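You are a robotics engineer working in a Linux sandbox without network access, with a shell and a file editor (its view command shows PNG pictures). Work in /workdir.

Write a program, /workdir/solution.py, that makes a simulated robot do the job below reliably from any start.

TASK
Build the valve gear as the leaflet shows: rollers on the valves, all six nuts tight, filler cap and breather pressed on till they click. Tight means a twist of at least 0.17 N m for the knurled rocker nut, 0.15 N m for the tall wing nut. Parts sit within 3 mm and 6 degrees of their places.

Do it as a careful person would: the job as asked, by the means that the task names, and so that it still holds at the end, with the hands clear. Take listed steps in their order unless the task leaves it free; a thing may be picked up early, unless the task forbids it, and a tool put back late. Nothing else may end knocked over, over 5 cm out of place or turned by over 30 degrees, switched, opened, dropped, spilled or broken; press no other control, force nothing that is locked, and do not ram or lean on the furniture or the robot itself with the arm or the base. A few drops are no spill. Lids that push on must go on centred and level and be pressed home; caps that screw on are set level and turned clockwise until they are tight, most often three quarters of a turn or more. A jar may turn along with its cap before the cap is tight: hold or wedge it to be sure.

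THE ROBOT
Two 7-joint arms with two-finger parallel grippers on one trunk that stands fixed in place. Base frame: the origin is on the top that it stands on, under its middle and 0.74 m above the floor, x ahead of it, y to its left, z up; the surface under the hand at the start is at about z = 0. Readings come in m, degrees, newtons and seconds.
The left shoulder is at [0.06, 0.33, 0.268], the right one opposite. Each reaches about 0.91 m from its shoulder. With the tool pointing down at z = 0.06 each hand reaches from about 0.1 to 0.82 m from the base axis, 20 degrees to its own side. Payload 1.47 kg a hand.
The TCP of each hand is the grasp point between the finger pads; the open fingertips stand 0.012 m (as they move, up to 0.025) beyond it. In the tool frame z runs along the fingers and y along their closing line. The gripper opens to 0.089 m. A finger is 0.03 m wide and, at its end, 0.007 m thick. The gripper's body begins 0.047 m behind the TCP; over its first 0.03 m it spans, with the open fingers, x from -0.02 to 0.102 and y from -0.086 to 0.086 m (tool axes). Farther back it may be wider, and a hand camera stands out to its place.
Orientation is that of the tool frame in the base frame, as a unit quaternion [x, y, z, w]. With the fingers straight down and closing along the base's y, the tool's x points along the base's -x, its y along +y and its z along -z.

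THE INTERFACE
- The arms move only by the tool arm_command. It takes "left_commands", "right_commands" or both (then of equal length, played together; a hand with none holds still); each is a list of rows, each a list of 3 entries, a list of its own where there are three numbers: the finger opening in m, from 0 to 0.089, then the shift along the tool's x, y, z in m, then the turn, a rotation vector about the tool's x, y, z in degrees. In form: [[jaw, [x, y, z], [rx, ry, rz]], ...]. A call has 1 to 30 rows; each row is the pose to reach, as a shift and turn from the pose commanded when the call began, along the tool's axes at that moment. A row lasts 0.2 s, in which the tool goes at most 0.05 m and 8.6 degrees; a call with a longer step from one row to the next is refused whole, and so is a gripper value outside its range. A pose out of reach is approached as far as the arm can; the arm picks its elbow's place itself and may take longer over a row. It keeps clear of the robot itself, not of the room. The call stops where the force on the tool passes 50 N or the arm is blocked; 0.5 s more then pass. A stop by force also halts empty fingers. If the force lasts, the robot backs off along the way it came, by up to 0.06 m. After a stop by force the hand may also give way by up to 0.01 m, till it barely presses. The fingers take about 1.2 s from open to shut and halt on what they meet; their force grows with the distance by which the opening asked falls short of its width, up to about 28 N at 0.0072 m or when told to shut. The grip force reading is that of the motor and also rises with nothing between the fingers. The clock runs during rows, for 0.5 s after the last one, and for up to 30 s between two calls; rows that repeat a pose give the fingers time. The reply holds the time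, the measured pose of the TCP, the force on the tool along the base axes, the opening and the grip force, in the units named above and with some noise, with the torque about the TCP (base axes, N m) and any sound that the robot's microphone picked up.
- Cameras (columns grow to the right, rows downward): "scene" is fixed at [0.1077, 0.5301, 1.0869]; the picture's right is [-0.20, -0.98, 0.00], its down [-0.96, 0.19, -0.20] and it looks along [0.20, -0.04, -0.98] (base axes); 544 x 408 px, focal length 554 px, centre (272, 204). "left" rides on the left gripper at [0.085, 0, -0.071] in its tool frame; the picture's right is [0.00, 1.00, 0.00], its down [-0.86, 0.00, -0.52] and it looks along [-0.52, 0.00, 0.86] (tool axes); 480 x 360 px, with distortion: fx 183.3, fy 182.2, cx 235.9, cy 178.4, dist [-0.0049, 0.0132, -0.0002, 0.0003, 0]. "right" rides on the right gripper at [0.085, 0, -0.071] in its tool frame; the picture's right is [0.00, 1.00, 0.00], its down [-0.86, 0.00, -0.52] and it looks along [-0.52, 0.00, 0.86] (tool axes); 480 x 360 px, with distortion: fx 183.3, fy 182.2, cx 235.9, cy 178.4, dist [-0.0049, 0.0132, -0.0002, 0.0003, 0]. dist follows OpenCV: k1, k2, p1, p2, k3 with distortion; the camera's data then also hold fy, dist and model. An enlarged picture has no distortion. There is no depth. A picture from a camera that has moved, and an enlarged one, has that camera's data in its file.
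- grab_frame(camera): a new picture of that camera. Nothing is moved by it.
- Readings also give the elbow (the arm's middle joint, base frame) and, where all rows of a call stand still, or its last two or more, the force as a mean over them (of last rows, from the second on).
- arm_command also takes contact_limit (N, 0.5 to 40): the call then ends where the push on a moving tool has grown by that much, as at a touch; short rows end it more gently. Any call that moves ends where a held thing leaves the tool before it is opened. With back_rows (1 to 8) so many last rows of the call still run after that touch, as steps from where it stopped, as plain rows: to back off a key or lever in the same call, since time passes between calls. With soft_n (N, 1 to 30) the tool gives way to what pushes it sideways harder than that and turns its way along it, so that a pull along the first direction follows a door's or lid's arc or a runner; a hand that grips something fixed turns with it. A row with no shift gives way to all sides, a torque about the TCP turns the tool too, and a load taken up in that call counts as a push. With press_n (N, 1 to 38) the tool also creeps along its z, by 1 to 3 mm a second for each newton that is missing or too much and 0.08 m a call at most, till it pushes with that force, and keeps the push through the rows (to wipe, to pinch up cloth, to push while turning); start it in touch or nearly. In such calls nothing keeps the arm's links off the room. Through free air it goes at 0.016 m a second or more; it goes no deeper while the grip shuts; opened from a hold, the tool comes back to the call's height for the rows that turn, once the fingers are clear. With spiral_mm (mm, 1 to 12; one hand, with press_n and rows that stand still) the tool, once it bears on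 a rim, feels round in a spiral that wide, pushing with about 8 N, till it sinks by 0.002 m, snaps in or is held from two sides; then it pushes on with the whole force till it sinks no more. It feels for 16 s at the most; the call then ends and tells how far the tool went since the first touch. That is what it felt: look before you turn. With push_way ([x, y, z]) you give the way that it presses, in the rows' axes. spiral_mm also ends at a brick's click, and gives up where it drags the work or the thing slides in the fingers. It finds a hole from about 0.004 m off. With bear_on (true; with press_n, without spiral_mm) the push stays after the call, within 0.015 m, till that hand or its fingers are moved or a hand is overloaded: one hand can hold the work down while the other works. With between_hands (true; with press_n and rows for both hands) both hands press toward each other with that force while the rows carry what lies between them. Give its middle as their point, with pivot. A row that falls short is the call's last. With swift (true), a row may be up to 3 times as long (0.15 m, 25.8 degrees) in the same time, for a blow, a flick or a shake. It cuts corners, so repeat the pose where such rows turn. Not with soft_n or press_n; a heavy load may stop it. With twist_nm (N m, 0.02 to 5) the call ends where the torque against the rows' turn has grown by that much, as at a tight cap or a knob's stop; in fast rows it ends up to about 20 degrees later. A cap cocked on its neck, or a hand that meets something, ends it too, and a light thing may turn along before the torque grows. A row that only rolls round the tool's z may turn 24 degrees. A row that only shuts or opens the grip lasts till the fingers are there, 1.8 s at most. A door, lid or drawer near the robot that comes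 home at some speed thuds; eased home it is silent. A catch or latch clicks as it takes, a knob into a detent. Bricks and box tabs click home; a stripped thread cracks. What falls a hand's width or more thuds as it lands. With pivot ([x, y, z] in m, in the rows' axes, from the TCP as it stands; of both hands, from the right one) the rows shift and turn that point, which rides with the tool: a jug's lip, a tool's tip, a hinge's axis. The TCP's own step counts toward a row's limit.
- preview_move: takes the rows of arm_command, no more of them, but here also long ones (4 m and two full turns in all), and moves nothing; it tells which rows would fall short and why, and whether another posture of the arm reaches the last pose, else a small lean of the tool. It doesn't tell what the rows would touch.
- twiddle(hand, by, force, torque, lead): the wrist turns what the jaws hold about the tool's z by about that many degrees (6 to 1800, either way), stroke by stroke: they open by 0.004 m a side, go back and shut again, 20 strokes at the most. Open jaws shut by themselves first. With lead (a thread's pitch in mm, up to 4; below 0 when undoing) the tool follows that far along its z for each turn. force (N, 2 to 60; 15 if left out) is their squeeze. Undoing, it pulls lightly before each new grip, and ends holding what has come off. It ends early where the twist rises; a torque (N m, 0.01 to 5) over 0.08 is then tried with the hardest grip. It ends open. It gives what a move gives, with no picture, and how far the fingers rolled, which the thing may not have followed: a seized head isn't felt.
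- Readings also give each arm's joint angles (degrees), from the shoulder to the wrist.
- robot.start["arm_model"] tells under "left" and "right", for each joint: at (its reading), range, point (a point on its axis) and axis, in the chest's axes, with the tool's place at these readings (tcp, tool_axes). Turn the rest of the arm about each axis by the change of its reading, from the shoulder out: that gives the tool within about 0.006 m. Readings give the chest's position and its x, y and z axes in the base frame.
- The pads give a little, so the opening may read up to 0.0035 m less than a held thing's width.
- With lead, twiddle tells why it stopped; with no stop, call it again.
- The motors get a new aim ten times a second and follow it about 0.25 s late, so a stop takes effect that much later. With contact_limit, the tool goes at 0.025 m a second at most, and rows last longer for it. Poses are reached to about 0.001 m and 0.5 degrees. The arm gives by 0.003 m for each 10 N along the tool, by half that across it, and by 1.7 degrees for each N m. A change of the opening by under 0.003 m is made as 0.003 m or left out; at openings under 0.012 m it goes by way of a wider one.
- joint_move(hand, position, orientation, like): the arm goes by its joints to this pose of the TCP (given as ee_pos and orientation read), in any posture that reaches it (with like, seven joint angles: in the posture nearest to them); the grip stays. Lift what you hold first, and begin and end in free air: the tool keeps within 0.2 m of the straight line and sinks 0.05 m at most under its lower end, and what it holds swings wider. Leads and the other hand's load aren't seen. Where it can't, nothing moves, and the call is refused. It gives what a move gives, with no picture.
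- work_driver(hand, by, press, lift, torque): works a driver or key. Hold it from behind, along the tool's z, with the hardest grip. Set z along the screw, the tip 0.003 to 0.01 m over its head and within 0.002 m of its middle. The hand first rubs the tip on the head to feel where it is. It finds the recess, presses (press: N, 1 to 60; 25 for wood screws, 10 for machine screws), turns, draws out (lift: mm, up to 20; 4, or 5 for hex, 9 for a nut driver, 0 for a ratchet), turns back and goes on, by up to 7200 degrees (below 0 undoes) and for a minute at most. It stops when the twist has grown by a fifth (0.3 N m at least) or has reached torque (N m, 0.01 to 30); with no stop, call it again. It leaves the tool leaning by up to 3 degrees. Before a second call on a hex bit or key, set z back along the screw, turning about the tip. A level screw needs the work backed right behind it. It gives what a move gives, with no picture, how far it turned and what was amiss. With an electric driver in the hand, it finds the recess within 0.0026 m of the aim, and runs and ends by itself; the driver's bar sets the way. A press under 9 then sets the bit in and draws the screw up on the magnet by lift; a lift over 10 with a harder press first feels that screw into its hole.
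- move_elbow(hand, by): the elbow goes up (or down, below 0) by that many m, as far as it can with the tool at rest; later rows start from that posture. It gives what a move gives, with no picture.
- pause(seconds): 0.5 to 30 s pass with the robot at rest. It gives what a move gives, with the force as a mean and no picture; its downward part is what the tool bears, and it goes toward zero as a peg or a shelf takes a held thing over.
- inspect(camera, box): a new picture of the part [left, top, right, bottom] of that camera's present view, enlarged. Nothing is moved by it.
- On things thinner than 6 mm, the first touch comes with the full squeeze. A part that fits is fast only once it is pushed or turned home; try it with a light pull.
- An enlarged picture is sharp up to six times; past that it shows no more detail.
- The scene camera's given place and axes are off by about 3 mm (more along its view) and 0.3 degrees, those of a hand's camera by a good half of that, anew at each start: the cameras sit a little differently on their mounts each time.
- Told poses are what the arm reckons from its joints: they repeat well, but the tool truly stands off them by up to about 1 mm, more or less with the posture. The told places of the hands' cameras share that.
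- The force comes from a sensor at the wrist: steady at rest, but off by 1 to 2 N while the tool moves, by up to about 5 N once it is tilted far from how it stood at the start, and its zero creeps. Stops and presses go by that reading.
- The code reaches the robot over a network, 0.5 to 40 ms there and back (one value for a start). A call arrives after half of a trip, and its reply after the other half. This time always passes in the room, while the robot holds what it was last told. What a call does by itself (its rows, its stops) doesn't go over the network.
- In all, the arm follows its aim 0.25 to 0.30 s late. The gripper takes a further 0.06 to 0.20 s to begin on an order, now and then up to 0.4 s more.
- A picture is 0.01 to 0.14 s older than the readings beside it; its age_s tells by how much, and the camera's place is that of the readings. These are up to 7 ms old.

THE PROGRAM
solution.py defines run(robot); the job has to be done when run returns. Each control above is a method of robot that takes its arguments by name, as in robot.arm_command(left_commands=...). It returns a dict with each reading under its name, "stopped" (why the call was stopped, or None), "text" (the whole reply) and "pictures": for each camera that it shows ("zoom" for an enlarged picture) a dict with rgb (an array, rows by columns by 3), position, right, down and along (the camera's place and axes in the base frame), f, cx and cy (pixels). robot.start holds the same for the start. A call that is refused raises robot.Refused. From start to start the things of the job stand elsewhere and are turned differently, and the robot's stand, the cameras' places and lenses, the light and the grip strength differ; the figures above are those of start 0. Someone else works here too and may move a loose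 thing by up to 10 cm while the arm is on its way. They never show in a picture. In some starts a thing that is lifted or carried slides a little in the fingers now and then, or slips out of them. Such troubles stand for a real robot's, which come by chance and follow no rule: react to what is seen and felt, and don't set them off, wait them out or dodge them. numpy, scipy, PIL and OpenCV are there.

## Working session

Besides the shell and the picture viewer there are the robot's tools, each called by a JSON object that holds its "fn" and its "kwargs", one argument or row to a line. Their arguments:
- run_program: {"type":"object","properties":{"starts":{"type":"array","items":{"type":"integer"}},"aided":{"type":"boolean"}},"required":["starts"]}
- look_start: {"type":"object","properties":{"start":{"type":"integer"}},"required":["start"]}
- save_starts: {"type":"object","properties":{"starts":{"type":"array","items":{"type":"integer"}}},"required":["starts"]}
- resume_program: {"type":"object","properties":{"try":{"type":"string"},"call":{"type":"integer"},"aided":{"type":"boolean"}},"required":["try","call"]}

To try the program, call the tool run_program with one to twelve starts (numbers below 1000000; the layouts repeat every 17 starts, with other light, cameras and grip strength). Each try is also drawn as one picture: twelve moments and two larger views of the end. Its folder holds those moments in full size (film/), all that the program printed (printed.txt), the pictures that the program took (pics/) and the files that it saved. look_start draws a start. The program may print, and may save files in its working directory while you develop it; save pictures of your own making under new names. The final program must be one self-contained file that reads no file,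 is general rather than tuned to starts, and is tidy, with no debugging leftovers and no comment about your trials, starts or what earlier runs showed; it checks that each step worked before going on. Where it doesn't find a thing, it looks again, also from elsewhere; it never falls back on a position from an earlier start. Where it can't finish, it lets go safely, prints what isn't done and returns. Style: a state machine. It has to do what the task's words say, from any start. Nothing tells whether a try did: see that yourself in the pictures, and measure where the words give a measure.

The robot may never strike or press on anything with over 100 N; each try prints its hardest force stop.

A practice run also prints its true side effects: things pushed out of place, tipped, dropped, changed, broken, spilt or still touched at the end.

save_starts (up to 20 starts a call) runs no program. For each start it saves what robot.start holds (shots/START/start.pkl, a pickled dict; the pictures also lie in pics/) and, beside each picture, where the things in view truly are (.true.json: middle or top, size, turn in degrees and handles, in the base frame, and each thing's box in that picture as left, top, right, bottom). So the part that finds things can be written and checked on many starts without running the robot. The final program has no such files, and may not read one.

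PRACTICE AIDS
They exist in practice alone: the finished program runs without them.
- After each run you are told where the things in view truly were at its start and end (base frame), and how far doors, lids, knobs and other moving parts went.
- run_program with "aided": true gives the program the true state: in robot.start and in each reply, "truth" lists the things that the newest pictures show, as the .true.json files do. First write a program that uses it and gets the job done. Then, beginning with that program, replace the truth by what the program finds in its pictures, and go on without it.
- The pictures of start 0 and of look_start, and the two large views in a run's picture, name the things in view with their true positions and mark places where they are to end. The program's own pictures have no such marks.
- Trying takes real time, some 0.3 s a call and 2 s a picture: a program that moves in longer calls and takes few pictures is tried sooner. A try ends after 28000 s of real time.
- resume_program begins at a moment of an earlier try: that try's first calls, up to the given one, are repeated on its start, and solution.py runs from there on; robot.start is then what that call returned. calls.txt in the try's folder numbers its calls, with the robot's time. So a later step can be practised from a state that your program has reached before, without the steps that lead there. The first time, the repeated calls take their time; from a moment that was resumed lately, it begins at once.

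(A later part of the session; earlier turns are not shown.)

```bash
cd /workdir; cat dev/src/50_arm.py dev/src/55_moves.py
```

```text
# ---------------------------------------------------------------- the arm's postures

class Trouble(Exception):
    """A step did not work; the state machine decides what to do about it."""


TOOL_SPHERES = np.array([(0, 0, 5, 25), (0, 30, -25, 25), (0, -30, -25, 25), (5, 30, -70, 35), (5, -30, -70, 35),
                         (-35, 0, -105, 30), (85, 0, -75, 25), (0, 0, -130, 45), (0, 0, -190, 42),
                         (0, 0, -250, 45)]) * MM
FOOT_GUARD = np.array([(x, side * y, z, distance) for side in (-1, 1) for x, y, z, distance in (
    (0, 30, -40, 101), (0, 60, -80, 90), (85, 0, -80, 86), (-40, 0, -80, 85), (0, 60, 0, 69), (40, 60, 0, 51),
    (-40, 60, 0, 48))]) * MM  # points of the tool frame, and how far the arm keeps them from its own foot's axis
DETOURS = np.vstack([[(0, shoulder, 0, elbow, 0, 0, 0) for shoulder, elbow in ((0, 0), (-15, -20), (10, -25), (-25, -45))],
                     np.random.default_rng(0).normal(0, (20, 20, 30, 25, 20, 20, 0), (60, 7))])  # joint angles added midway


def effort(posture, others):
    """What it takes to go from a posture to each of the others; flipping the wrist over takes more."""
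    is_flip = others[:, 5] * posture[5] < 0
    return np.linalg.norm(others - posture, axis=1) / 500 + is_flip * (1.0 if posture[5] > 0 else 0.2)


class Chain:
    """One arm's joints. Postures are rows of seven angles."""

    def __init__(self, start, side):
        model = start["arm_model"][side]
        chest = pose(start["chest position"], np.array(start["chest axes"]).T)
        self.at, (self.low, self.high) = np.array(model["at"]), np.array(model["range"]).T
        self.points, self.axes = carry(chest, model["point"]), unit(np.array(model["axis"]) @ chest[:3, :3].T)
        self.tool = chest @ pose(model["tcp"], Rotation.from_matrix(np.array(model["tool_axes"]).T).as_matrix())
        self.foot = self.points[0] * (1, 1, 0)

    def frames(self, q):
        """The tool's poses, and a point on each joint's axis and that axis."""
        T, points, axes = np.tile(np.eye(4), (len(q), 1, 1)), [], []
        for point, axis, turned in zip(self.points, self.axes, np.radians(q - self.at).T):
            points.append(T[:, :3, :3] @ point + T[:, :3, 3])
            axes.append(T[:, :3, :3] @ axis)
            K = np.cross(np.eye(3), axis)
            step = np.tile(np.eye(4), (len(q), 1, 1))
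            step[:, :3, :3] += np.multiply.outer(np.sin(turned), K) + np.multiply.outer(1 - np.cos(turned), K @ K)
            step[:, :3, 3] = point - step[:, :3, :3] @ point
            T = T @ step
        return T @ self.tool, np.stack(points, 1), np.stack(axes, 1)

    def solve(self, targets, seeds, rounds=30):
        """Postures that reach the targets, found from the seeds by least steps, and which of them do."""
        q = np.clip(seeds, self.low + 1, self.high - 1)
        targets, error = np.broadcast_to(targets, (len(q), 4, 4)), np.ones((len(q), 6))
        for _ in range(rounds):
            i = np.nonzero(np.abs(error).max(1) > 1e-4)[0]
            if not len(i):
                break
            T, points, axes = self.frames(q[i])
            turned = Rotation.from_matrix(targets[i, :3, :3] @ T[:, :3, :3].transpose(0, 2, 1)).as_rotvec()
            error[i] = np.hstack([targets[i, :3, 3] - T[:, :3, 3], 0.25 * turned])
            J = np.concatenate([np.cross(axes, T[:, None, :3, 3] - points), 0.25 * axes], 2)
            for _ in range(2):
                square = J.transpose(0, 2, 1) @ J + 2e-5 * np.eye(6)
                step = np.degrees(J @ np.linalg.solve(square, error[i, :, None]))[..., 0]
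                at_end = ((q[i] >= self.high - 1) & (step > 0)) | ((q[i] <= self.low + 1) & (step < 0))
                J = J * ~at_end[..., None]
            step *= np.minimum(1, 25 / (np.abs(step).max(1, keepdims=True) + 1e-9))
            q[i] = np.clip(q[i] + step, self.low + 1, self.high - 1)
        return q, np.abs(error).max(1) < 5e-4

    def seeds(self, target):
        """Postures to start from: the elbow swung to either side, the wrist plain or flipped."""
        dx, dy, _ = carry(target, (0, 0, -0.25)) - self.foot
        way, heading = self.axes[0, 2], np.degrees(np.arctan2(dy, dx))
        q = np.array([(way * heading + swing, -25, -swing, 130, roll, bend, 0) for swing in (0, -35, 35, -70, 70)
                      for roll, bend in ((0, 70), (-160, -65), (160, -65))], float)
        T, _, axes = self.frames(q)
        own_x, own_z = T[:, :3, 0], axes[:, 6]
        q[:, 6] = np.degrees(np.arctan2(np.cross(own_x, target[:3, 0])[:, None] @ own_z[..., None],
                                        (own_x @ target[:3, 0])[:, None, None]))[:, 0, 0]
        return q

    def off_foot(self, tools):
        """For each tool pose, how much farther the hand is from the arm's own foot than it has to be."""
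        points = carry_all(tools, FOOT_GUARD[:, :3]) - self.foot
        points[..., 2] = np.maximum(0, points[..., 2] - 0.25)
        return (np.linalg.norm(points, axis=2) - FOOT_GUARD[:, 3]).min(1)

    def room(self, q):
        """The least gap between the hand or forearm and the arm's own foot and upper arm, the mast, the other
        arm's foot and the bench."""
        T, points, _ = self.frames(q)
        shoulder, elbow, wrist = points[:, 1], points[:, 3], points[:, 5]
        forearm = np.stack([wrist + share * (elbow - wrist) for share in (0, 0.3, 0.65)], 1)
        balls = np.concatenate([carry_all(T, TOOL_SPHERES[:, :3]), forearm], 1)
        radii = np.append(TOOL_SPHERES[:, 3], (0.055, 0.05, 0.05))
        gaps = [(balls[..., 2] - radii)[:, -5:].min(1), self.off_foot(T)]
        foot, mast, mirror = np.tile(self.foot, (len(q), 1)), np.zeros((len(q), 3)), (1, -1, 1)
        for a, b, radius, upto in ((foot, shoulder, 0.052, -1), (shoulder, shoulder, 0.08, -1), (shoulder, elbow, 0.06, -2),
                                   (mast, mast + Z, 0.06, None), (foot * mirror, shoulder * mirror, 0.11, None)):
            line, v = (b - a)[:, None], balls - a[:, None]
            t = np.clip((v * line).sum(2) / ((line ** 2).sum(2) + 1e-9), 0, 1)
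            gaps.append((np.linalg.norm(v - t[..., None] * line, axis=2) - radii - radius)[:, :upto].min(1))
        return np.min(gaps, 0)

    def strain(self, q):
        """How awkward each posture is: 0 is easy, above 3 is barely usable."""
        slack = np.minimum(q - self.low, self.high - q)
        return (np.maximum(0, 1 - slack / 18) ** 2 @ (3, 1.5, 1.5, 1.5, 1.5, 1.5, 4.5)
                + np.maximum(0, 1 - self.room(q) / 0.035) ** 2 * 2
                + np.maximum(0, 1 - np.abs(q[:, 5]) / 20) + np.maximum(0, 1 - q[:, 3] / 45) ** 2 * 3
                + (q[:, 2] / 120) ** 2 + 0.5 * (q[:, 5] < 0))

    def postures(self, paths, near):
        """For each path (a few tool poses), the posture at its first pose from which all are easiest, and its strain."""
        paths = np.array(paths)
        seeds = np.array([np.vstack([self.seeds(path[0]), near]) for path in paths])
        count, q, first, strain = seeds.shape[1], seeds.reshape(-1, 7), None, 0
        for targets in paths.transpose(1, 0, 2, 3):
            q, reached = self.solve(np.repeat(targets, count, 0), q)
            first = q if first is None else first
            strain = np.maximum(strain, np.where(reached, self.strain(q), np.inf))
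        best = (strain + effort(near, first)).reshape(-1, count).argmin(1) + count * np.arange(len(paths))
        return first[best], strain[best]

    def ways(self, first, last):
        """Yields ways from posture to posture that keep off the robot: straight, or by a detour that stays high.
        A way is a list of legs; to flip over, the wrist first rolls and then bends."""
        least = min(0.01, *self.room(np.array([first, last]))) - 0.005
        wave, ends = np.sin(np.linspace(0, np.pi, 25))[:, None], [first, last]
        if first[5] * last[5] < 0:
            ends.insert(1, np.where(np.arange(7) == 5, 30, min(ends, key=lambda q: q[5])))
        for detour in DETOURS:
            legs = [np.linspace(a, b, 25) + wave * detour * (a[5] * b[5] > 0) for a, b in zip(ends, ends[1:])]
            way = np.vstack(legs)
            is_high = self.frames(way)[0][:, 2, 3].min() > 0.15
            if is_high and ((way > self.low) & (way < self.high)).all() and self.room(way).min() > least:
                yield legs


# ---------------------------------------------------------------- moving and looking

def between(start, end, fraction):
    turned = spin(fraction * spin_of(end @ inverse(start)))
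    return pose(start[:3, 3] + fraction * (end[:3, 3] - start[:3, 3]), turned @ start[:3, :3])


def line(start, end, step=0.04, degrees=7.5):
    """Tool poses from start to end, a row apart, with a gentle start and stop."""
    count = int(np.ceil(max(span(end[:3, 3], start[:3, 3]) / step, span(spin_of(end @ inverse(start))) / degrees, 1)))
    return [between(start, end, f) for f in (np.append(np.arange(count) + 0.5, count) / count if count > 1 else [1.0])]


def raised(T, height):
    return shift(z=max(0.0, height - T[2, 3])) @ T


def swung(a, b):
    """The least rotation that takes direction a to direction b."""
    axis = np.cross(a, b)
    return pose(axes=spin(unit(axis if span(axis) > 1e-9 else np.cross(a, (0.3, 0.5, 0.8))) * angle(a, b)))


def stops_on(poses, at):
    """Where to stop next on a way through poses, the best first: as far on as the way is fairly straight."""
    gone = np.cumsum([0] + [span(a[:3, 3], b[:3, 3]) for a, b in zip(poses, poses[1:])])
    return sorted(range(len(poses) - 1, at, -2), key=lambda i: abs(gone[i] - gone[at] - 0.3))


class Arm:
    """One arm with its gripper and camera."""

    def __init__(self, robot, side, bench):
        self.robot, self.side, self.bench = robot, side, bench
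        self.chain, self.mount = Chain(robot.start, side), pose()
        self.lens = robot.start["pictures"][side]
        self.load = self.hold = self.held_width = None  # the part in the fingers, its pose in the tool frame, its width
        self.sounds = ""
        self.read(robot.start)
        self.aim, self.opening = self.T, min(self.width, WIDEST)  # what was last commanded

    def read(self, reply):
        side = self.side
        self.T = pose(reply[side + "_ee_pos"], Rotation.from_quat(reply[side + "_orientation"]).as_matrix())
        self.q = np.array(reply[side + "_joint angles"])
        self.width, self.force = reply[side + "_width"], np.array(reply[side + "_wrist_force"])
        self.reply, self.torque = reply, np.array(reply[side + "_torque"])
        self.sounds += str(reply.get("heard") or "")
        if self.load:
            self.load.T = self.T @ self.hold

    def call(self, control, aim=None, **arguments):
        """Calls a control that moves the arm, and keeps track of the commanded pose, which rows start from."""
        try:
            self.read(getattr(self.robot, control)(**arguments))
        except self.robot.Refused as refusal:
            raise Trouble(f"{control} was refused: {refusal}") from refusal
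        followed = aim is not None and not self.reply["stopped"] and self.off(aim) < 0.003
        self.aim = between(aim, self.T, 0.25) if followed else self.T
        return self.reply

    def rows(self, rows, **options):
        """Plays rows of (opening, shift, turn) given in the tool's present axes."""
        opening, step, turned = rows[-1]
        commands = [[float(jaw), [float(v) for v in a], [float(v) for v in b]] for jaw, a, b in rows]
        self.call("arm_command", self.aim @ pose(step, spin(turned)), **{self.side + "_commands": commands}, **options)
        self.opening = opening
        trace(self, rows, options)  #DBG
        return self.reply

    def follow(self, poses, opening=None, **options):
        opening = self.opening if opening is None else opening
        while True:
            count = 1
            while count < min(30, len(poses)) and span(spin_of(inverse(self.aim) @ poses[count])) < 165:
                count += 1
            steps, poses = [inverse(self.aim) @ T for T in poses[:count]], poses[count:]
            reply = self.rows([(opening, step[:3, 3], spin_of(step)) for step in steps], **options)
            if reply["stopped"] or not poses or self.off(poses[0]) > 0.06:
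                return reply
            poses = line(self.aim, poses[0]) + poses[1:]

    def off(self, T):
        """How far the tool is from T, a degree counting as 2 mm."""
        return max(span(self.T[:3, 3], T[:3, 3]), 2 * MM * span(spin_of(inverse(self.T) @ T)))

    def arrive(self, T):
        if self.reply["stopped"] or self.off(T) > 0.02:
            raise Trouble(f"the arm fell short by {self.off(T):.3f} m: {self.reply['stopped']}")

    def go(self, T, opening=None, step=0.04):
        self.follow(line(self.aim, T, step) + [T], opening)
        self.arrive(T)

    def feel(self, T, limit, step=0.002):
        """Goes slowly towards T and tells whether a touch stopped it."""
        return bool(self.follow(line(self.aim, T, step, 2) + [T], contact_limit=limit)["stopped"])

    def reaches(self, T, opening):
        """Whether the robot itself finds a posture for T that keeps clear of its own body."""
        step = inverse(self.aim) @ T
        row = [opening, step[:3, 3].tolist(), spin_of(step).tolist()]
        text = self.robot.preview_move(**{self.side + "_commands": [row]})["text"]
        if "short by" in text: say('  preview', show(T), text[:400].replace('\n', ' | '))  #DBG
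        return "short by" not in text or ("another posture" in text and "no clear" not in text)

    def jaw(self, opening):
        return self.rows([(opening, (0, 0, 0), (0, 0, 0))] * 2)

    def push(self, force, turns=(0,) * 5, **options):
        """Presses straight down, standing still or turning about the vertical."""
        down = -self.T[2, :3]
        return self.rows([(self.opening, (0, 0, 0), a * down) for a in turns], press_n=force, push_way=down.tolist(),
                         **options)

    def body(self, opening=None):
        """The gripper and its load in the tool frame."""
        solids = gripper(round(max(self.width, opening or 0) / MM))
        return solids + self.load.shape.solids.at(self.hold) if self.load else solids

    def is_clear(self, poses, body, obstacles):
        """Whether the hand keeps off all things on this way; over its two ends it may pass closer."""
        ends = [(T[:2, 3], min(obstacles.gap(body.at(T)) - MM, 0.005)) for T in (poses[0], poses[-1])]
        return all(obstacles.gap(body.at(T)) >= min([0.015] + [gap + 0.15 * span(T[:2, 3], at) for at, gap in ends])
                   for T in poses[1:-1])

    def strain_along(self, poses):
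        """The worst strain on the way if the joints follow these poses by least steps, and the last posture."""
        way = [self.q]
        for T in poses:
            q, reached = self.chain.solve(T, way[-1][None], 6)
            if not reached[0]:
                return np.inf, self.q
            way.append(q[0])
        return self.chain.strain(np.array(way[1:])).max(), way[-1]

    def travel(self, T, then=(), opening=None):
        """Goes through free air to T, in a posture from which the poses in then can be reached as well."""
        body, obstacles = self.body(opening), self.bench.obstacles(self.load)
        strain = self.chain.postures([[T, *then]], self.q)[1][0]
        if strain > HARD:
            raise Trouble("no posture reaches there")
        allowed, start = max(strain, self.chain.strain(self.q[None])[0]) + 0.5, self.aim
        for height in (0, 0.1, 0.16, 0.22):
            corners = [start, raised(start, height), raised(T, height), T]
            legs = [(a, b) for a, b in zip(corners, corners[1:]) if not np.allclose(a, b)]
            way = [start] + [step for a, b in legs for step in line(a, b)]
            if len(way) < 26 and self.is_clear([start] + [s for a, b in legs for s in line(a, b, 0.015)], body, obstacles):
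                worst, q = self.strain_along(way + [s for a, b in zip((T, *then), then) for s in line(a, b)])
                if worst <= allowed and self.chain.strain(q[None])[0] <= strain + 0.5:
                    if self.follow(way[1:] + [T], opening)["stopped"] or self.off(T) < 0.02:
                        return self.arrive(T)
                    break
        self.swing(T, then, opening, body, obstacles)

    def swing(self, T, then, opening, body, obstacles):
        """Travels by the joints, well above the work, where straight moves would wind the arm up."""
        ways = []
        for height, back in itertools.product((0.2, 0.27, 0.36), (0.0, 0.06)):
            begin, end = (raised(P @ shift(z=-back * (P[2, 3] < height)), height) for P in (self.aim, T))
            rise, first = self.strain_along(line(self.aim, begin))
            (last,), (strain,) = self.chain.postures([[end, T, *then]], first)
            if max(rise, strain) == np.inf:
                continue
            for legs in itertools.islice(self.chain.ways(first, last), 8):
                poses = list(self.chain.frames(np.vstack(legs))[0])
                if self.is_clear(line(self.aim, begin) + poses + line(end, T), body, obstacles):
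                    ways.append((max(rise, strain) + 0.2 * len(ways), begin, legs))
                    break
            if ways and ways[-1][0] < 1.5:
                break
        if not ways:
            raise Trouble("no clear way leads there")
        _, begin, legs = min(ways, key=lambda way: way[0])
        say('  swing', show(self.T), np.round(self.q), '->', show(T), np.round(legs[-1][-1]), len(legs))  #DBG
        if self.off(begin) > 0.01:
            self.follow(line(self.aim, begin))
        for joints in legs:
            self.follow_joints(joints)
        self.go(T, opening)

    def follow_joints(self, joints):
        """Goes through a row of postures, with stops that keep the tool to their way; by rows where that is refused."""
        poses, at = self.chain.frames(joints)[0], 0
        while at < len(joints) - 1:
            stop = next((i for i in stops_on(poses, at)[:5] if self.joint_move(poses[i], joints[i])), None)
            if stop is None:
                stop = min(at + 3, len(joints) - 1)
                self.go(poses[stop])
            at = stop

    def joint_move(self, T, posture):
        """Goes by the joints to T; false if the robot refuses."""
        try:
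            self.call("joint_move", hand=self.side, position=T[:3, 3].tolist(), like=posture.tolist(),
                      orientation=Rotation.from_matrix(T[:3, :3]).as_quat().tolist())
        except Trouble as trouble:
            open('trace.txt', 'a').write(f'refused {np.round(posture)} {show(T)} {trouble}\n')  #DBG
            return False
        trace(self, [], f'joint_move {np.round(posture)}')  #DBG
        self.arrive(T)
        return True

    def picture(self, points=None, margin=0.0):
        """A picture from where the camera is, enlarged to hold the points with a margin round them."""
        if points is None:
            reply = self.robot.grab_frame(camera=self.side)
        else:
            whole = Picture(self.lens, self.T, self.width, self.mount)
            whole.T = self.T @ CAMERA
            pixels = np.clip(whole.project(points), 0, whole.size)
            half = (pixels.max(0) - pixels.min(0)) / 2 + margin * whole.scale(np.mean(points, 0))
            half = np.array([4, 3]) * int(np.clip(np.ceil(max(half / (4, 3))), 10, whole.size[1] // 6))
            middle = np.clip(np.round((pixels.max(0) + pixels.min(0)) / 2), half, whole.size - half)
            box = [int(v) for v in (*(middle - half), *(middle + half))]
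            reply = self.robot.inspect(camera=self.side, box=box)
        data = reply["pictures"][self.side if points is None else "zoom"]
        picture = Picture(data, self.T, self.width, self.mount)
        note_picture(self, picture, reply)  #DBG
        return picture

    def look(self, points, distance, margin, unlike=(), yaw=None, opening=None, at=None):
        """Takes the camera to where it sees the points from above, but unlike earlier pictures, and takes one."""
        middle, solids = points.mean(0), self.bench.solids(at)
        sights = [-Z] + [spin(Z * a) @ spin(Y * lean) @ -Z for lean in (18, 36) for a in range(0, 360, 45)]
        views = []
        for sight in sights:
            eye = middle - distance * sight
            cost = abs(angle(sight, -Z) - 18 * isinstance(at, Part)) / 50 + 4 * solids.hide(points, eye).mean() + sum(
                2.5 * max(0.0, 1 - angle(sight, middle - p.eye) / 33) for p in unlike)
            for heading in (yaw_of(self.T) if yaw is None else yaw) + np.arange(0, 360, 45):
                R = swung(-Z, sight) @ tool_down(heading, 12)
                T = pose(eye - carry(R, CAMERA[:3, 3])) @ R
                turned = span(spin_of(T @ inverse(self.T))) if yaw is None else 2 * abs(wrap(heading - yaw))
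                views.append((cost + turned / 200 + angle(T[:3, 2], -Z) / 100, T))
        views = sorted(views, key=lambda view: view[0])[:70]
        postures, strains = self.chain.postures([[T] for _, T in views], self.q)
        body, obstacles, tries = self.body(opening), self.bench.obstacles(self.load), 0
        for i in np.argsort([cost for cost, _ in views] + 0.7 * strains + effort(self.q, postures)):
            if strains[i] < 2.5 and tries < 4 and obstacles.gap(body.at(views[i][1])) > 0.018:
                try:
                    self.travel(views[i][1], opening=opening)
                    return self.picture(points, margin)
                except Trouble as trouble:
                    say('view failed', trouble)  #DBG
                    tries += 1
        raise Trouble("the camera cannot be brought there")


HARD = 4.0
```

{"fn": "run_program", "kwargs": {
  "starts": [68,69,70,71,72,73,75,76,77,78,81,84],
  "aided": true
}}

```text
start 68: the program ran to its end; ended at 2087 s after 813 calls; force stops 0; side effects: none; picture: runs/025_start68/film.png
truly, at the start (base frame, m): pushrod middle [0.326, 0.331, 0.039], turned -90.0 degrees; rocker arm middle [0.148, 0.518, 0.01], turned 73.0 degrees; pushrod middle [0.326, 0.291, 0.039], turned -90.0 degrees; rocker arm middle [0.169, 0.434, 0.01], turned 106.0 degrees; pushrod middle [0.326, 0.251, 0.039], turned -90.0 degrees; rocker arm middle [0.347, 0.757, 0.018], turned -178.0 degrees; pushrod middle [0.326, 0.211, 0.039], turned -90.0 degrees; rocker arm middle [0.16, 0.661, 0.01], turned -102.0 degrees; pushrod guide middle [0.419, 0.496, 0.005], turned -39.0 degrees; pushrod guide middle [0.485, 0.508, 0.005], turned -98.0 degrees; cork gasket middle [0.45, 0.678, 0.014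], turned -90.0 degrees; clear rocker cover middle [0.449, 0.33, 0.043], turned 81.0 degrees; knurled rocker nut middle [0.165, 0.588, 0.008], turned -62.0 degrees; knurled rocker nut middle [0.124, 0.716, 0.008], turned -72.0 degrees; knurled rocker nut middle [0.276, 0.734, 0.012], turned -64.0 degrees; knurled rocker nut middle [0.273, 0.68, 0.012], turned 73.0 degrees
truly, at the end (base frame, m): rocker arm middle [0.29, 0.432, 0.088], turned -90.0 degrees; rocker arm middle [0.29, 0.472, 0.088], turned -90.0 degrees; rocker arm middle [0.29, 0.553, 0.088], turned -90.0 degrees; pushrod middle [0.315, 0.433, 0.049], turned 26.0 degrees; rocker arm middle [0.29, 0.512, 0.088], turned -90.0 degrees; pushrod guide middle [0.315, 0.533, 0.055], turned -90.0 degrees; pushrod guide middle [0.316, 0.453, 0.055], turned 90.0 degrees; cork gasket middle [0.29, 0.493, 0.052], turned 90.0 degrees; clear rocker cover middle [0.29, 0.492, 0.097], turned -90.0 degrees; knurled rocker nut middle [0.29, 0.473, 0.101], turned -45.0 degrees; knurled rocker nut middle [0.29, 0.433, 0.101], turned -157.0 degrees; knurled rocker nut middle [0.29, 0.513, 0.101], turned 120.0 degrees; knurled rocker nut middle [0.29, 0.553, 0.101], turned 38.0 degrees; tall wing nut middle [0.29, 0.589, 0.098], turned -113.0 degrees; tall wing nut middle [0.29, 0.397, 0.098], turned -112.0 degrees; oil filler cap middle [0.29, 0.492, 0.14], turned -146.0 degrees

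start 69: the simulator could not run this start; take another

start 70: the simulator could not run this start; take another

start 71: the simulator could not run this start; take another

start 72: the simulator could not run this start; take another

start 73: the program did not end by itself; ended at 531 s after 311 calls; force stops 0; side effects: none; picture: runs/025_start73/film.png
truly, at the start (base frame, m): pushrod middle [0.326, 0.03, 0.039], turned -90.0 degrees; rocker arm middle [0.224, 0.223, 0.013], turned -19.0 degrees; pushrod middle [0.326, -0.01, 0.039], turned -90.0 degrees; rocker arm middle [0.328, 0.435, 0.018], turned -90.0 degrees; pushrod middle [0.326, -0.05, 0.039], turned -90.0 degrees; rocker arm middle [0.116, 0.237, 0.01], turned -57.0 degrees; pushrod middle [0.326, -0.09, 0.039], turned -90.0 degrees; rocker arm middle [0.089, 0.123, 0.01], turned -34.0 degrees; pushrod guide middle [0.461, 0.208, 0.005], turned -2.0 degrees; pushrod guide middle [0.375, 0.238, 0.005], turned 175.0 degrees; cork gasket middle [0.45, 0.377, 0.014], turned -90.0 degrees; clear rocker cover middle [0.439, 0.035, 0.043], turned -91.0 degrees; knurled rocker nut middle [0.276, 0.384, 0.012], turned 23.0 degrees; knurled rocker nut middle [0.366, 0.186, 0.008], turned 67.0 degrees; knurled rocker nut middle [0.181, 0.378, 0.008], turned 175.0 degrees; tall wing nut middle [0.254, 0.025, 0.062], turned -90.0 degrees
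truly, at the end (base frame, m): pushrod middle [0.309, 0.054, 0.004], turned 94.0 degrees; rocker arm middle [0.224, 0.223, 0.013], turned -19.0 degrees; pushrod middle [0.315, 0.212, 0.049], turned -66.0 degrees; rocker arm middle [0.328, 0.435, 0.018], turned -90.0 degrees; pushrod middle [0.315, 0.173, 0.049], turned -66.0 degrees; rocker arm middle [0.116, 0.237, 0.01], turned -57.0 degrees; pushrod middle [0.315, 0.133, 0.049], turned 54.0 degrees; rocker arm middle [0.089, 0.123, 0.01], turned -34.0 degrees; pushrod guide middle [0.461, 0.208, 0.005], turned -2.0 degrees; pushrod guide middle [0.375, 0.238, 0.005], turned 175.0 degrees; cork gasket middle [0.45, 0.377, 0.014], turned -90.0 degrees; clear rocker cover middle [0.439, 0.035, 0.043], turned -91.0 degrees; knurled rocker nut middle [0.276, 0.384, 0.012], turned 23.0 degrees; knurled rocker nut middle [0.366, 0.186, 0.008], turned 67.0 degrees; knurled rocker nut middle [0.148, 0.486, 0.008], turned -113.0 degrees; knurled rocker nut middle [0.181, 0.378, 0.008], turned 175.0 degrees

start 75: the simulator could not run this start; take another

start 76: the program ran to its end; ended at 2552 s after 945 calls; force stops 1, the hardest at 50 N; side effects: none; picture: runs/025_start76/film.png
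truly, at the start (base frame, m): pushrod middle [0.326, 0.131, 0.039], turned -90.0 degrees; rocker arm middle [0.37, 0.624, 0.01], turned 89.0 degrees; pushrod middle [0.326, 0.091, 0.039], turned -90.0 degrees; rocker arm middle [0.183, 0.346, 0.01], turned -42.0 degrees; pushrod middle [0.326, 0.051, 0.039], turned -90.0 degrees; rocker arm middle [0.327, 0.495, 0.018], turned -90.0 degrees; pushrod middle [0.326, 0.011, 0.039], turned -90.0 degrees; rocker arm middle [0.306, 0.425, 0.014], turned -161.0 degrees; pushrod guide middle [0.366, 0.345, 0.005], turned -103.0 degrees; pushrod guide middle [0.154, 0.262, 0.005], turned -167.0 degrees; cork gasket middle [0.45, 0.478, 0.014], turned -90.0 degrees; clear rocker cover middle [0.451, 0.097, 0.043], turned -88.0 degrees; knurled rocker nut middle [0.163, 0.625, 0.008], turned -113.0 degrees; knurled rocker nut middle [0.13, 0.505, 0.008], turned -136.0 degrees; knurled rocker nut middle [0.364, 0.555, 0.012], turned -117.0 degrees; knurled rocker nut middle [0.07, 0.418, 0.008], turned 21.0 degrees
truly, at the end (base frame, m): pushrod middle [0.315, 0.352, 0.049], turned -111.0 degrees; rocker arm middle [0.291, 0.353, 0.088], turned -90.0 degrees; pushrod middle [0.315, 0.313, 0.049], turned 98.0 degrees; rocker arm middle [0.291, 0.273, 0.088], turned -90.0 degrees; pushrod middle [0.316, 0.273, 0.049], turned -69.0 degrees; rocker arm middle [0.29, 0.312, 0.088], turned -90.0 degrees; pushrod middle [0.315, 0.233, 0.049], turned -117.0 degrees; rocker arm middle [0.291, 0.233, 0.088], turned -90.0 degrees; pushrod guide middle [0.316, 0.253, 0.055], turned -90.0 degrees; pushrod guide middle [0.316, 0.333, 0.055], turned -90.0 degrees; cork gasket middle [0.29, 0.293, 0.052], turned 90.0 degrees; clear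 rocker cover middle [0.29, 0.292, 0.097], turned -90.0 degrees; knurled rocker nut middle [0.29, 0.233, 0.101], turned 57.0 degrees; knurled rocker nut middle [0.29, 0.353, 0.101], turned 113.0 degrees; knurled rocker nut middle [0.29, 0.313, 0.101], turned -9.0 degrees; knurled rocker nut middle [0.29, 0.273, 0.101], turned 157.0 degrees

start 77: the program ran to its end; ended at 3359 s after 1324 calls; force stops 4, the hardest at 83 N; side effects: twin nut on the floor; picture: runs/025_start77/film.png
truly, at the start (base frame, m): pushrod middle [0.276, 0.381, 0.039], turned -90.0 degrees; rocker arm middle [0.053, 0.762, 0.01], turned -14.0 degrees; pushrod middle [0.276, 0.341, 0.039], turned -90.0 degrees; rocker arm middle [0.229, 0.805, 0.015], turned 101.0 degrees; pushrod middle [0.276, 0.301, 0.039], turned -90.0 degrees; rocker arm middle [0.326, 0.491, 0.01], turned -18.0 degrees; pushrod middle [0.276, 0.261, 0.039], turned -90.0 degrees; rocker arm middle [0.16, 0.558, 0.01], turned -79.0 degrees; pushrod guide middle [0.325, 0.619, 0.005], turned 107.0 degrees; pushrod guide middle [0.402, 0.518, 0.005], turned 26.0 degrees; cork gasket middle [0.4, 0.728, 0.014], turned -90.0 degrees; clear rocker cover middle [0.383, 0.328, 0.043], turned -81.0 degrees; knurled rocker nut middle [0.041, 0.59, 0.008], turned -139.0 degrees; knurled rocker nut middle [0.093, 0.567, 0.008], turned 57.0 degrees; knurled rocker nut middle [0.269, 0.668, 0.01], turned 170.0 degrees; knurled rocker nut middle [0.148, 0.865, 0.008], turned 79.0 degrees
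truly, at the end (base frame, m): pushrod middle [0.265, 0.603, 0.049], turned -24.0 degrees; rocker arm middle [0.24, 0.603, 0.088], turned -90.0 degrees; pushrod middle [0.265, 0.563, 0.049], turned -78.0 degrees; rocker arm middle [0.24, 0.523, 0.088], turned -90.0 degrees; rocker arm middle [0.24, 0.563, 0.088], turned -90.0 degrees; rocker arm middle [0.24, 0.482, 0.088], turned -90.0 degrees; pushrod guide middle [0.266, 0.503, 0.055], turned 90.0 degrees; pushrod guide middle [0.266, 0.583, 0.055], turned 90.0 degrees; cork gasket middle [0.24, 0.543, 0.052], turned -90.0 degrees; clear rocker cover middle [0.24, 0.543, 0.097], turned -90.0 degrees; knurled rocker nut middle [0.24, 0.523, 0.101], turned -138.0 degrees; knurled rocker nut middle [0.24, 0.483, 0.101], turned 137.0 degrees; knurled rocker nut middle [0.24, 0.563, 0.101], turned -50.0 degrees; knurled rocker nut middle [-0.521, 1.347, -0.728], turned 165.0 degrees; tall wing nut middle [0.24, 0.447, 0.098], turned 63.0 degrees; tall wing nut middle [0.148, 0.325, 0.006], turned -96.0 degrees

start 78: the program ran to its end; ended at 4568 s after 1949 calls; force stops 2, the hardest at 50 N; side effects: none; picture: runs/025_start78/film.png
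truly, at the start (base frame, m): pushrod middle [0.326, 0.33, 0.039], turned -90.0 degrees; rocker arm middle [0.369, 0.833, 0.01], turned 96.0 degrees; pushrod middle [0.326, 0.29, 0.039], turned -90.0 degrees; rocker arm middle [0.116, 0.781, 0.01], turned 77.0 degrees; pushrod middle [0.326, 0.25, 0.039], turned -90.0 degrees; rocker arm middle [0.285, 0.742, 0.016], turned -74.0 degrees; pushrod middle [0.326, 0.21, 0.039], turned -90.0 degrees; rocker arm middle [0.202, 0.58, 0.01], turned -23.0 degrees; pushrod guide middle [0.118, 0.574, 0.005], turned 54.0 degrees; pushrod guide middle [0.137, 0.465, 0.005], turned -77.0 degrees; cork gasket middle [0.45, 0.677, 0.014], turned -90.0 degrees; clear rocker cover middle [0.427, 0.385, 0.043], turned -81.0 degrees; knurled rocker nut middle [0.217, 0.682, 0.008], turned -91.0 degrees; knurled rocker nut middle [0.253, 0.826, 0.008], turned 104.0 degrees; knurled rocker nut middle [0.085, 0.668, 0.008], turned 124.0 degrees; knurled rocker nut middle [0.289, 0.629, 0.008], turned 83.0 degrees
truly, at the end (base frame, m): 
Not done: filler cap (1)

start 81: the simulator could not run this start; take another

start 84: the simulator could not run this start; take another
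```

```bash
cd /workdir; ls -d runs/025*; for d in runs/025*; do echo == $d; ls $d | tr '\n' ' '; echo; tail -n 3 $d/printed.txt | cut -c1-300; tail -n 2 $d/log.txt | cut -c1-200; done; free -m; df -h /workdir | tail -1
```

```text
runs/025_start68
runs/025_start69
runs/025_start70
runs/025_start71
runs/025_start72
runs/025_start73
runs/025_start75
runs/025_start76
runs/025_start77
runs/025_start78
runs/025_start81
runs/025_start84
== runs/025_start68
calls.txt film film.png log.txt pics pictures.txt printed.txt solution.py states.pkl trace.txt 
2085 cpu264 CHOOSE 0 
2085 cpu264 FINISH 0 
== runs/025_start69
log.txt pics pictures.txt printed.txt solution.py states.pkl trace.txt 
2517 cpu265 MEASURE 2 breather
2517 cpu265 PLAN 2 breather
== runs/025_start70
log.txt pics pictures.txt printed.txt solution.py states.pkl trace.txt 
   recognised [347] 27 knurled nut <(173.2,269.3,13.3) yaw 167.3 tilt 73.1v m31 e0.33 t0.93> d nut:31
   recognised [348] 27 knurled nut <(167.8,334.6,-0.7) yaw 11.0 tilt 7.9 m30 e0.82 t0.65> d nut:30
== runs/025_start71
log.txt pics pictures.txt printed.txt solution.py states.pkl trace.txt 
1601 cpu245 MEASURE 7 knurled nut
  examined knurled nut [731, 733] <(355.3,660.9,-3.5) yaw -33.3 tilt 30.0 m68 e0.30 t1.00> from (348.8,656.0,12.8) yaw 178.9 tilt 82.8v
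== runs/025_start72
log.txt pics pictures.txt printed.txt solution.py states.pkl trace.txt 
2972 cpu460 CHOOSE 4 wing nut
2972 cpu460 MEASURE 4 wing nut
== runs/025_start73
calls.txt film film.png log.txt pics pictures.txt printed.txt solution.py states.pkl trace.txt 
  swing (-35.6,114.9,249.4) yaw 126.7 tilt 24.1v [ 108.  -58.   22.  158.   -5.   74. -110.] -> (351.9,-98.6,178.6) yaw 171.9 tilt 6.4v [  58.    7.    1.   88.   -6.   84. -129.] 1
  examined pushrod [351, 353] <(326.1,-89.9,5.5) yaw 0.3 tilt 0.2 m22 e0.11 t1.00> from (326.0,-88.8,4.7) yaw 0.0 tilt 0.0
== runs/025_start75
log.txt pics pictures.txt printed.txt solution.py states.pkl trace.txt 
862 cpu178 CHOOSE 10 
862 cpu178 MEASURE 10 knurled nut
== runs/025_start76
calls.txt film film.png log.txt pics pictures.txt printed.txt solution.py states.pkl trace.txt 
2550 cpu353 CHOOSE 0 
2550 cpu353 FINISH 0 
== runs/025_start77
calls.txt film film.png log.txt pics pictures.txt printed.txt solution.py states.pkl trace.txt 
3357 cpu632 CHOOSE 0 
3357 cpu632 FINISH 0 
== runs/025_start78
calls.txt film film.png log.txt pics pictures.txt printed.txt solution.py states.pkl trace.txt 
Not done: filler cap (1)
4567 cpu863 FINISH 2 
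SKIPPED breather
== runs/025_start81
log.txt pics pictures.txt printed.txt solution.py states.pkl trace.txt 
known: ather [151, 593, 19] 1.87; r cap [278, 268, 30] 1.53;
1742 cpu189 SEARCH 4 
== runs/025_start84
log.txt pics pictures.txt printed.txt solution.py states.pkl trace.txt 
   recognised [403] 27 knurled nut <(235.3,260.4,11.2) yaw -3.4 tilt 34.6 m39 e0.55 t0.56> d nut:39
view failed no clear way leads there
               total        used        free      shared  buff/cache   available
Mem:            3987         371        3638          13         203        3616
Swap:              0           0           0
/dev/vda        252G  3.9G   78G   5% /
```

```bash
cd /workdir; cat dev/tr.sh; cat dev/src/15_dbg.py; du -sh runs
```

```text
#!/bin/bash
# troubles of a batch: tr.sh NNN
for d in /workdir/runs/$1_*; do echo "== $(basename $d) $(tail -1 $d/log.txt | cut -c1-40)"; grep -n "TROUBLE" $d/log.txt | awk -F: '{n=$1; $1=""; if ($0==p) c++; else { if (p!="") print f":"p" x"c; p=$0; c=1; f=n}} END {if (p!="") print f":"p" x"c}' | sed 's/TROUBLE //' | cut -c1-${3:-130} | head -${2:-6}; done
import time as _time, os as _os, pickle as _pickle  #DBG
_T0 = _time.time()  #DBG
def say(*a): print(*a, file=open('log.txt', 'a'))  #DBG
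def show(T): return f'({T[0,3]*1e3:.1f},{T[1,3]*1e3:.1f},{T[2,3]*1e3:.1f}) yaw {yaw_of(T):.1f} tilt {min(tilt_of(T), 180 - tilt_of(T)):.1f}{"v" if tilt_of(T) > 90 else ""}'  #DBG
def trace(arm, rows, options): open('trace.txt', 'a').write(f"{arm.reply['t']:.1f} {_time.time()-_T0:.0f} {arm.side[0]} n{len(rows)} {options or ''} {show(arm.T)} w{arm.width} F{arm.force.tolist()} T{arm.reply[arm.side+'_torque']} q{np.round(arm.q).astype(int).tolist()} " + ' | '.join(l[:300] for l in arm.reply['text'].split('\n') if not l.startswith(('left', 'right', 'chest', 't:'))) + '\n')  #DBG
def note_picture(arm, p, reply):  #DBG
    p.name = int(max((f.split('_')[0] for f in _os.listdir('pics')), key=int))  #DBG
    p.truth = reply.get('truth')  #DBG
    open('pictures.txt', 'a').write(repr(dict(n=p.name, t=arm.reply['t'], tool=arm.T.round(5).tolist(), width=arm.width, mount=arm.mount.round(5).tolist(), truth=p.truth)) + '\n')  #DBG
class _Pack(_pickle.Pickler):  #DBG
    def persistent_id(s, o):  #DBG
        if isinstance(o, Kind): return ('kind', LEAFLET_ORDER.index(o))  #DBG
        if isinstance(o, State): return ('state', o.name)  #DBG
        if isinstance(o, Picture): return ('eye', o.T.tolist())  #DBG
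        if o is s.robot: return ('robot', 0)  #DBG
        if o is s.shape: return ('shape', 0)  #DBG
    def reducer_override(s, o):  #DBG
        if isinstance(o, type) and o.__name__ in globals() and globals()[o.__name__] is o and o.__module__ == Kind.__module__: return eval, (o.__name__,)  #DBG
        return NotImplemented  #DBG
class _Unpack(_pickle.Unpickler):  #DBG
    def persistent_load(s, i):  #DBG
        if i[0] == 'eye': p = Picture.__new__(Picture); p.T = np.array(i[1]); return p  #DBG
        return LEAFLET_ORDER[i[1]] if i[0] == 'kind' else State[i[1]] if i[0] == 'state' else s.robot if i[0] == 'robot' else Bench(s.feet).robot  #DBG
    def find_class(s, m, n): return (lambda name: globals()[name]) if n == 'eval' else super().find_class(m, n)  #DBG
def checkpoint(job, state):  #DBG
    import io, zlib; f = io.BytesIO(); p = _Pack(f); p.robot, p.shape = job.arm.robot, job.bench.robot  #DBG
    keep = [(a, a.reply, a.lens) for a in (job.arm, job.idle_arm)]  #DBG
    for a, r, l in keep: a.reply, a.lens = {k: v for k, v in r.items() if k not in ('pictures', 'arm_model', 'truth')}, dict(l, rgb=np.zeros((360, 480, 0), np.uint8))  #DBG
    p.dump((job, state))  #DBG
    for a, r, l in keep: a.reply, a.lens = r, l  #DBG
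    _pickle.dump(dict(t=job.arm.reply['t'], state=state.name, steps=len(job.steps), feet=job.bench.feet, blob=zlib.compress(f.getvalue())), open('states.pkl', 'ab'))  #DBG
def restore(d, robot=None):  #DBG
    import io, zlib; u = _Unpack(io.BytesIO(zlib.decompress(d['blob']))); u.robot, u.feet = robot, d['feet']  #DBG
    return u.load()  #DBG
def true_of(picture, part):  #DBG
    c = [t for t in picture.truth or [] if part.kind.name.split()[-1] in t['name'].split() and ('guide' in t['name']) == ('guide' in part.kind.name) and ('nut' in t['name']) == ('nut' in part.kind.name)]  #DBG
    if not c: return ''  #DBG
    t = min(c, key=lambda t: span(t['centre'], part.centre))  #DBG
    return f"{((np.array(t['centre']) - part.centre) / MM).round(1)} yaw {wrap(t['yaw'] + 90 - yaw_of(part.T)):.0f} tilt {t.get('tilt')}/{tilt_of(part.T):.1f}"  #DBG
2.5G	runs
```

```bash
cd /workdir; for d in runs/025*; do echo "$d $(stat -c %y $d/log.txt | cut -c12-19) $(stat -c %y $d/solution.py | cut -c12-19) $(tail -n1 $d/trace.txt | cut -c1-40) pics $(ls $d/pics | wc -l)"; done; dmesg 2>/dev/null | tail -20; cat runs/025_start73/printed.txt; tail -n 3 runs/025_start73/calls.txt | cut -c1-300
```

```text
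runs/025_start68 11:46:08 10:51:30 2087.2 3277 l n4  (288.4,493.9,250.0) ya pics 358
runs/025_start69 11:50:30 10:51:03 2516.9 3557 l n7  (462.4,388.0,99.5) yaw pics 414
runs/025_start70 11:15:41 10:51:29 653.7 1444 l n12  (212.1,251.4,223.8) ya pics 240
runs/025_start71 11:33:04 10:50:59 1608.2 2517 l n10  (284.6,630.3,105.5) y pics 412
runs/025_start72 12:06:06 10:50:58 3003.9 4553 l n7  (307.7,288.4,224.8) ya pics 646
runs/025_start73 11:03:07 10:50:59 530.9 727 l n10  (408.3,-74.3,154.7) yaw pics 228
runs/025_start75 11:15:43 10:50:32 861.7 1505 l n9  (237.5,260.3,255.7) yaw pics 286
runs/025_start76 11:59:10 10:51:26 2552.5 4063 l n4  (289.7,291.9,250.5) ya pics 416
runs/025_start77 12:18:45 10:50:30 3358.8 5296 l n4  (240.1,542.5,249.9) ya pics 752
runs/025_start78 12:38:54 10:50:32 4568.3 6501 l n2  (121.5,909.4,253.4) ya pics 1214
runs/025_start81 11:32:53 10:50:33 1746.5 2543 l n9  (219.7,235.7,255.3) ya pics 330
runs/025_start84 11:15:42 10:51:24 691.9 1435 l n2  (-85.4,-90.1,226.7) yaw pics 270
305 528.0 s inspect
306 530.9 s arm_command
307 530.9 s inspect
```

```bash
cd /workdir; dev/tr.sh 025 30 120
```

```text
== 025_start68 2085 cpu264 FINISH 0 
143: FIT dropped on purpose x5
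== 025_start69 2517 cpu265 PLAN 2 breather
63: FIT dropped on purpose x1
153: PICK the arm fell short by 0.076 m  stopped in row 6 (left hand)  the arm was blocked (arm near the robot's body); 
162: PICK the arm fell short by 0.032 m  None x1
171: PICK the arm fell short by 0.035 m  None x1
235: FIT dropped on purpose x1
287: PICK the rocker is no longer where it was x1
328: FIT dropped on purpose x1
394: PICK the arm fell short by 0.035 m  None x1
443: PICK the arm fell short by 0.025 m  None x1
498: FIT dropped on purpose x3
== 025_start70    recognised [348] 27 knurled nut <(167
77: FIT dropped on purpose x1
101: IDENTIFY the camera cannot be brought there x1
209: PLAN no grasp reaches the pushrod x1
== 025_start71   examined knurled nut [731, 733] <(355.
83: FIT dropped on purpose x2
214: PICK the rocker did not come up x1
376: FIT dropped on purpose x1
469: PICK the knurled nut is no longer where it was x1
== 025_start72 2972 cpu460 MEASURE 4 wing nut
77: FIT dropped on purpose x1
145: FIT the pushrod does not go home x2
273: FIT dropped on purpose x1
333: PICK the rocker is no longer where it was x1
437: FIT dropped on purpose x1
455: PICK the fingers were stopped 0.018 m short of the knurled nut x1
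490: PICK the arm fell short by 0.000 m  stopped in row 2 (left hand)  the held thing left the tool; the commanded pose 
544: FASTEN the knurled nut does not get tight x1
645: IDENTIFY no knurled nut is in sight x5
713: FIT the gasket does not go home x2
785: FASTEN the arm fell short by 0.240 m  None x1
== 025_start73   examined pushrod [351, 353] <(326.1,-8
106: FIT dropped on purpose x1
119: PLAN no grasp reaches the pushrod x2
== 025_start75 862 cpu178 MEASURE 10 knurled nut
86: FIT dropped on purpose x6
== 025_start76 2550 cpu353 FINISH 0 
161: FIT dropped on purpose x1
193: PICK the rocker is no longer where it was x1
336: FIT dropped on purpose x1
== 025_start77 3357 cpu632 FINISH 0 
131: PICK the pushrod guide is no longer where it was x1
224: FIT dropped on purpose x1
332: FIT the arm fell short by 0.158 m  stopped in row 6 (left hand)  the held thing left the tool; the commanded pose i
384: LAY_DOWN the arm fell short by 0.172 m  stopped in row 5 (left hand)  the held thing left the tool; the commanded p
413: IDENTIFY no knurled nut is in sight x4
501: FIT the arm fell short by 0.000 m  stopped (left hand)  the held thing left the tool; the commanded pose is now the
538: PICK the gasket is no longer where it was x1
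551: PICK the gasket does not show in the fingers x1
557: FIT the gasket does not show in the fingers x1
612: FIT dropped on purpose x1
691: PLAN no grasp reaches the wing nut x4
== 025_start78 SKIPPED breather
80: FIT dropped on purpose x1
112: PLAN no grasp reaches the pushrod x1
146: FIT dropped on purpose x1
174: PLAN no grasp reaches the pushrod x6
322: FIT dropped on purpose x4
555: LAY_DOWN the arm fell short by 0.000 m  stopped in row 20 (left hand)  the held thing left the tool; the commanded 
792: FIT the arm fell short by 0.309 m  stopped (left hand)  the held thing left the tool; the commanded pose is now the
855: PICK the arm fell short by 0.001 m  stopped in row 2 (left hand)  the held thing left the tool; the commanded pose 
897: PICK the cover did not come up x1
951: FIT dropped on purpose x2
1102: IDENTIFY no breather is in sight x5
== 025_start81 1742 cpu189 SEARCH 4 
44: FIT dropped on purpose x3
404: FIT the gasket does not go home x2
469: FIT dropped on purpose x1
== 025_start84 view failed no clear way leads there
52: FIT dropped on purpose x2
181: PLAN no grasp reaches the pushrod x2
```

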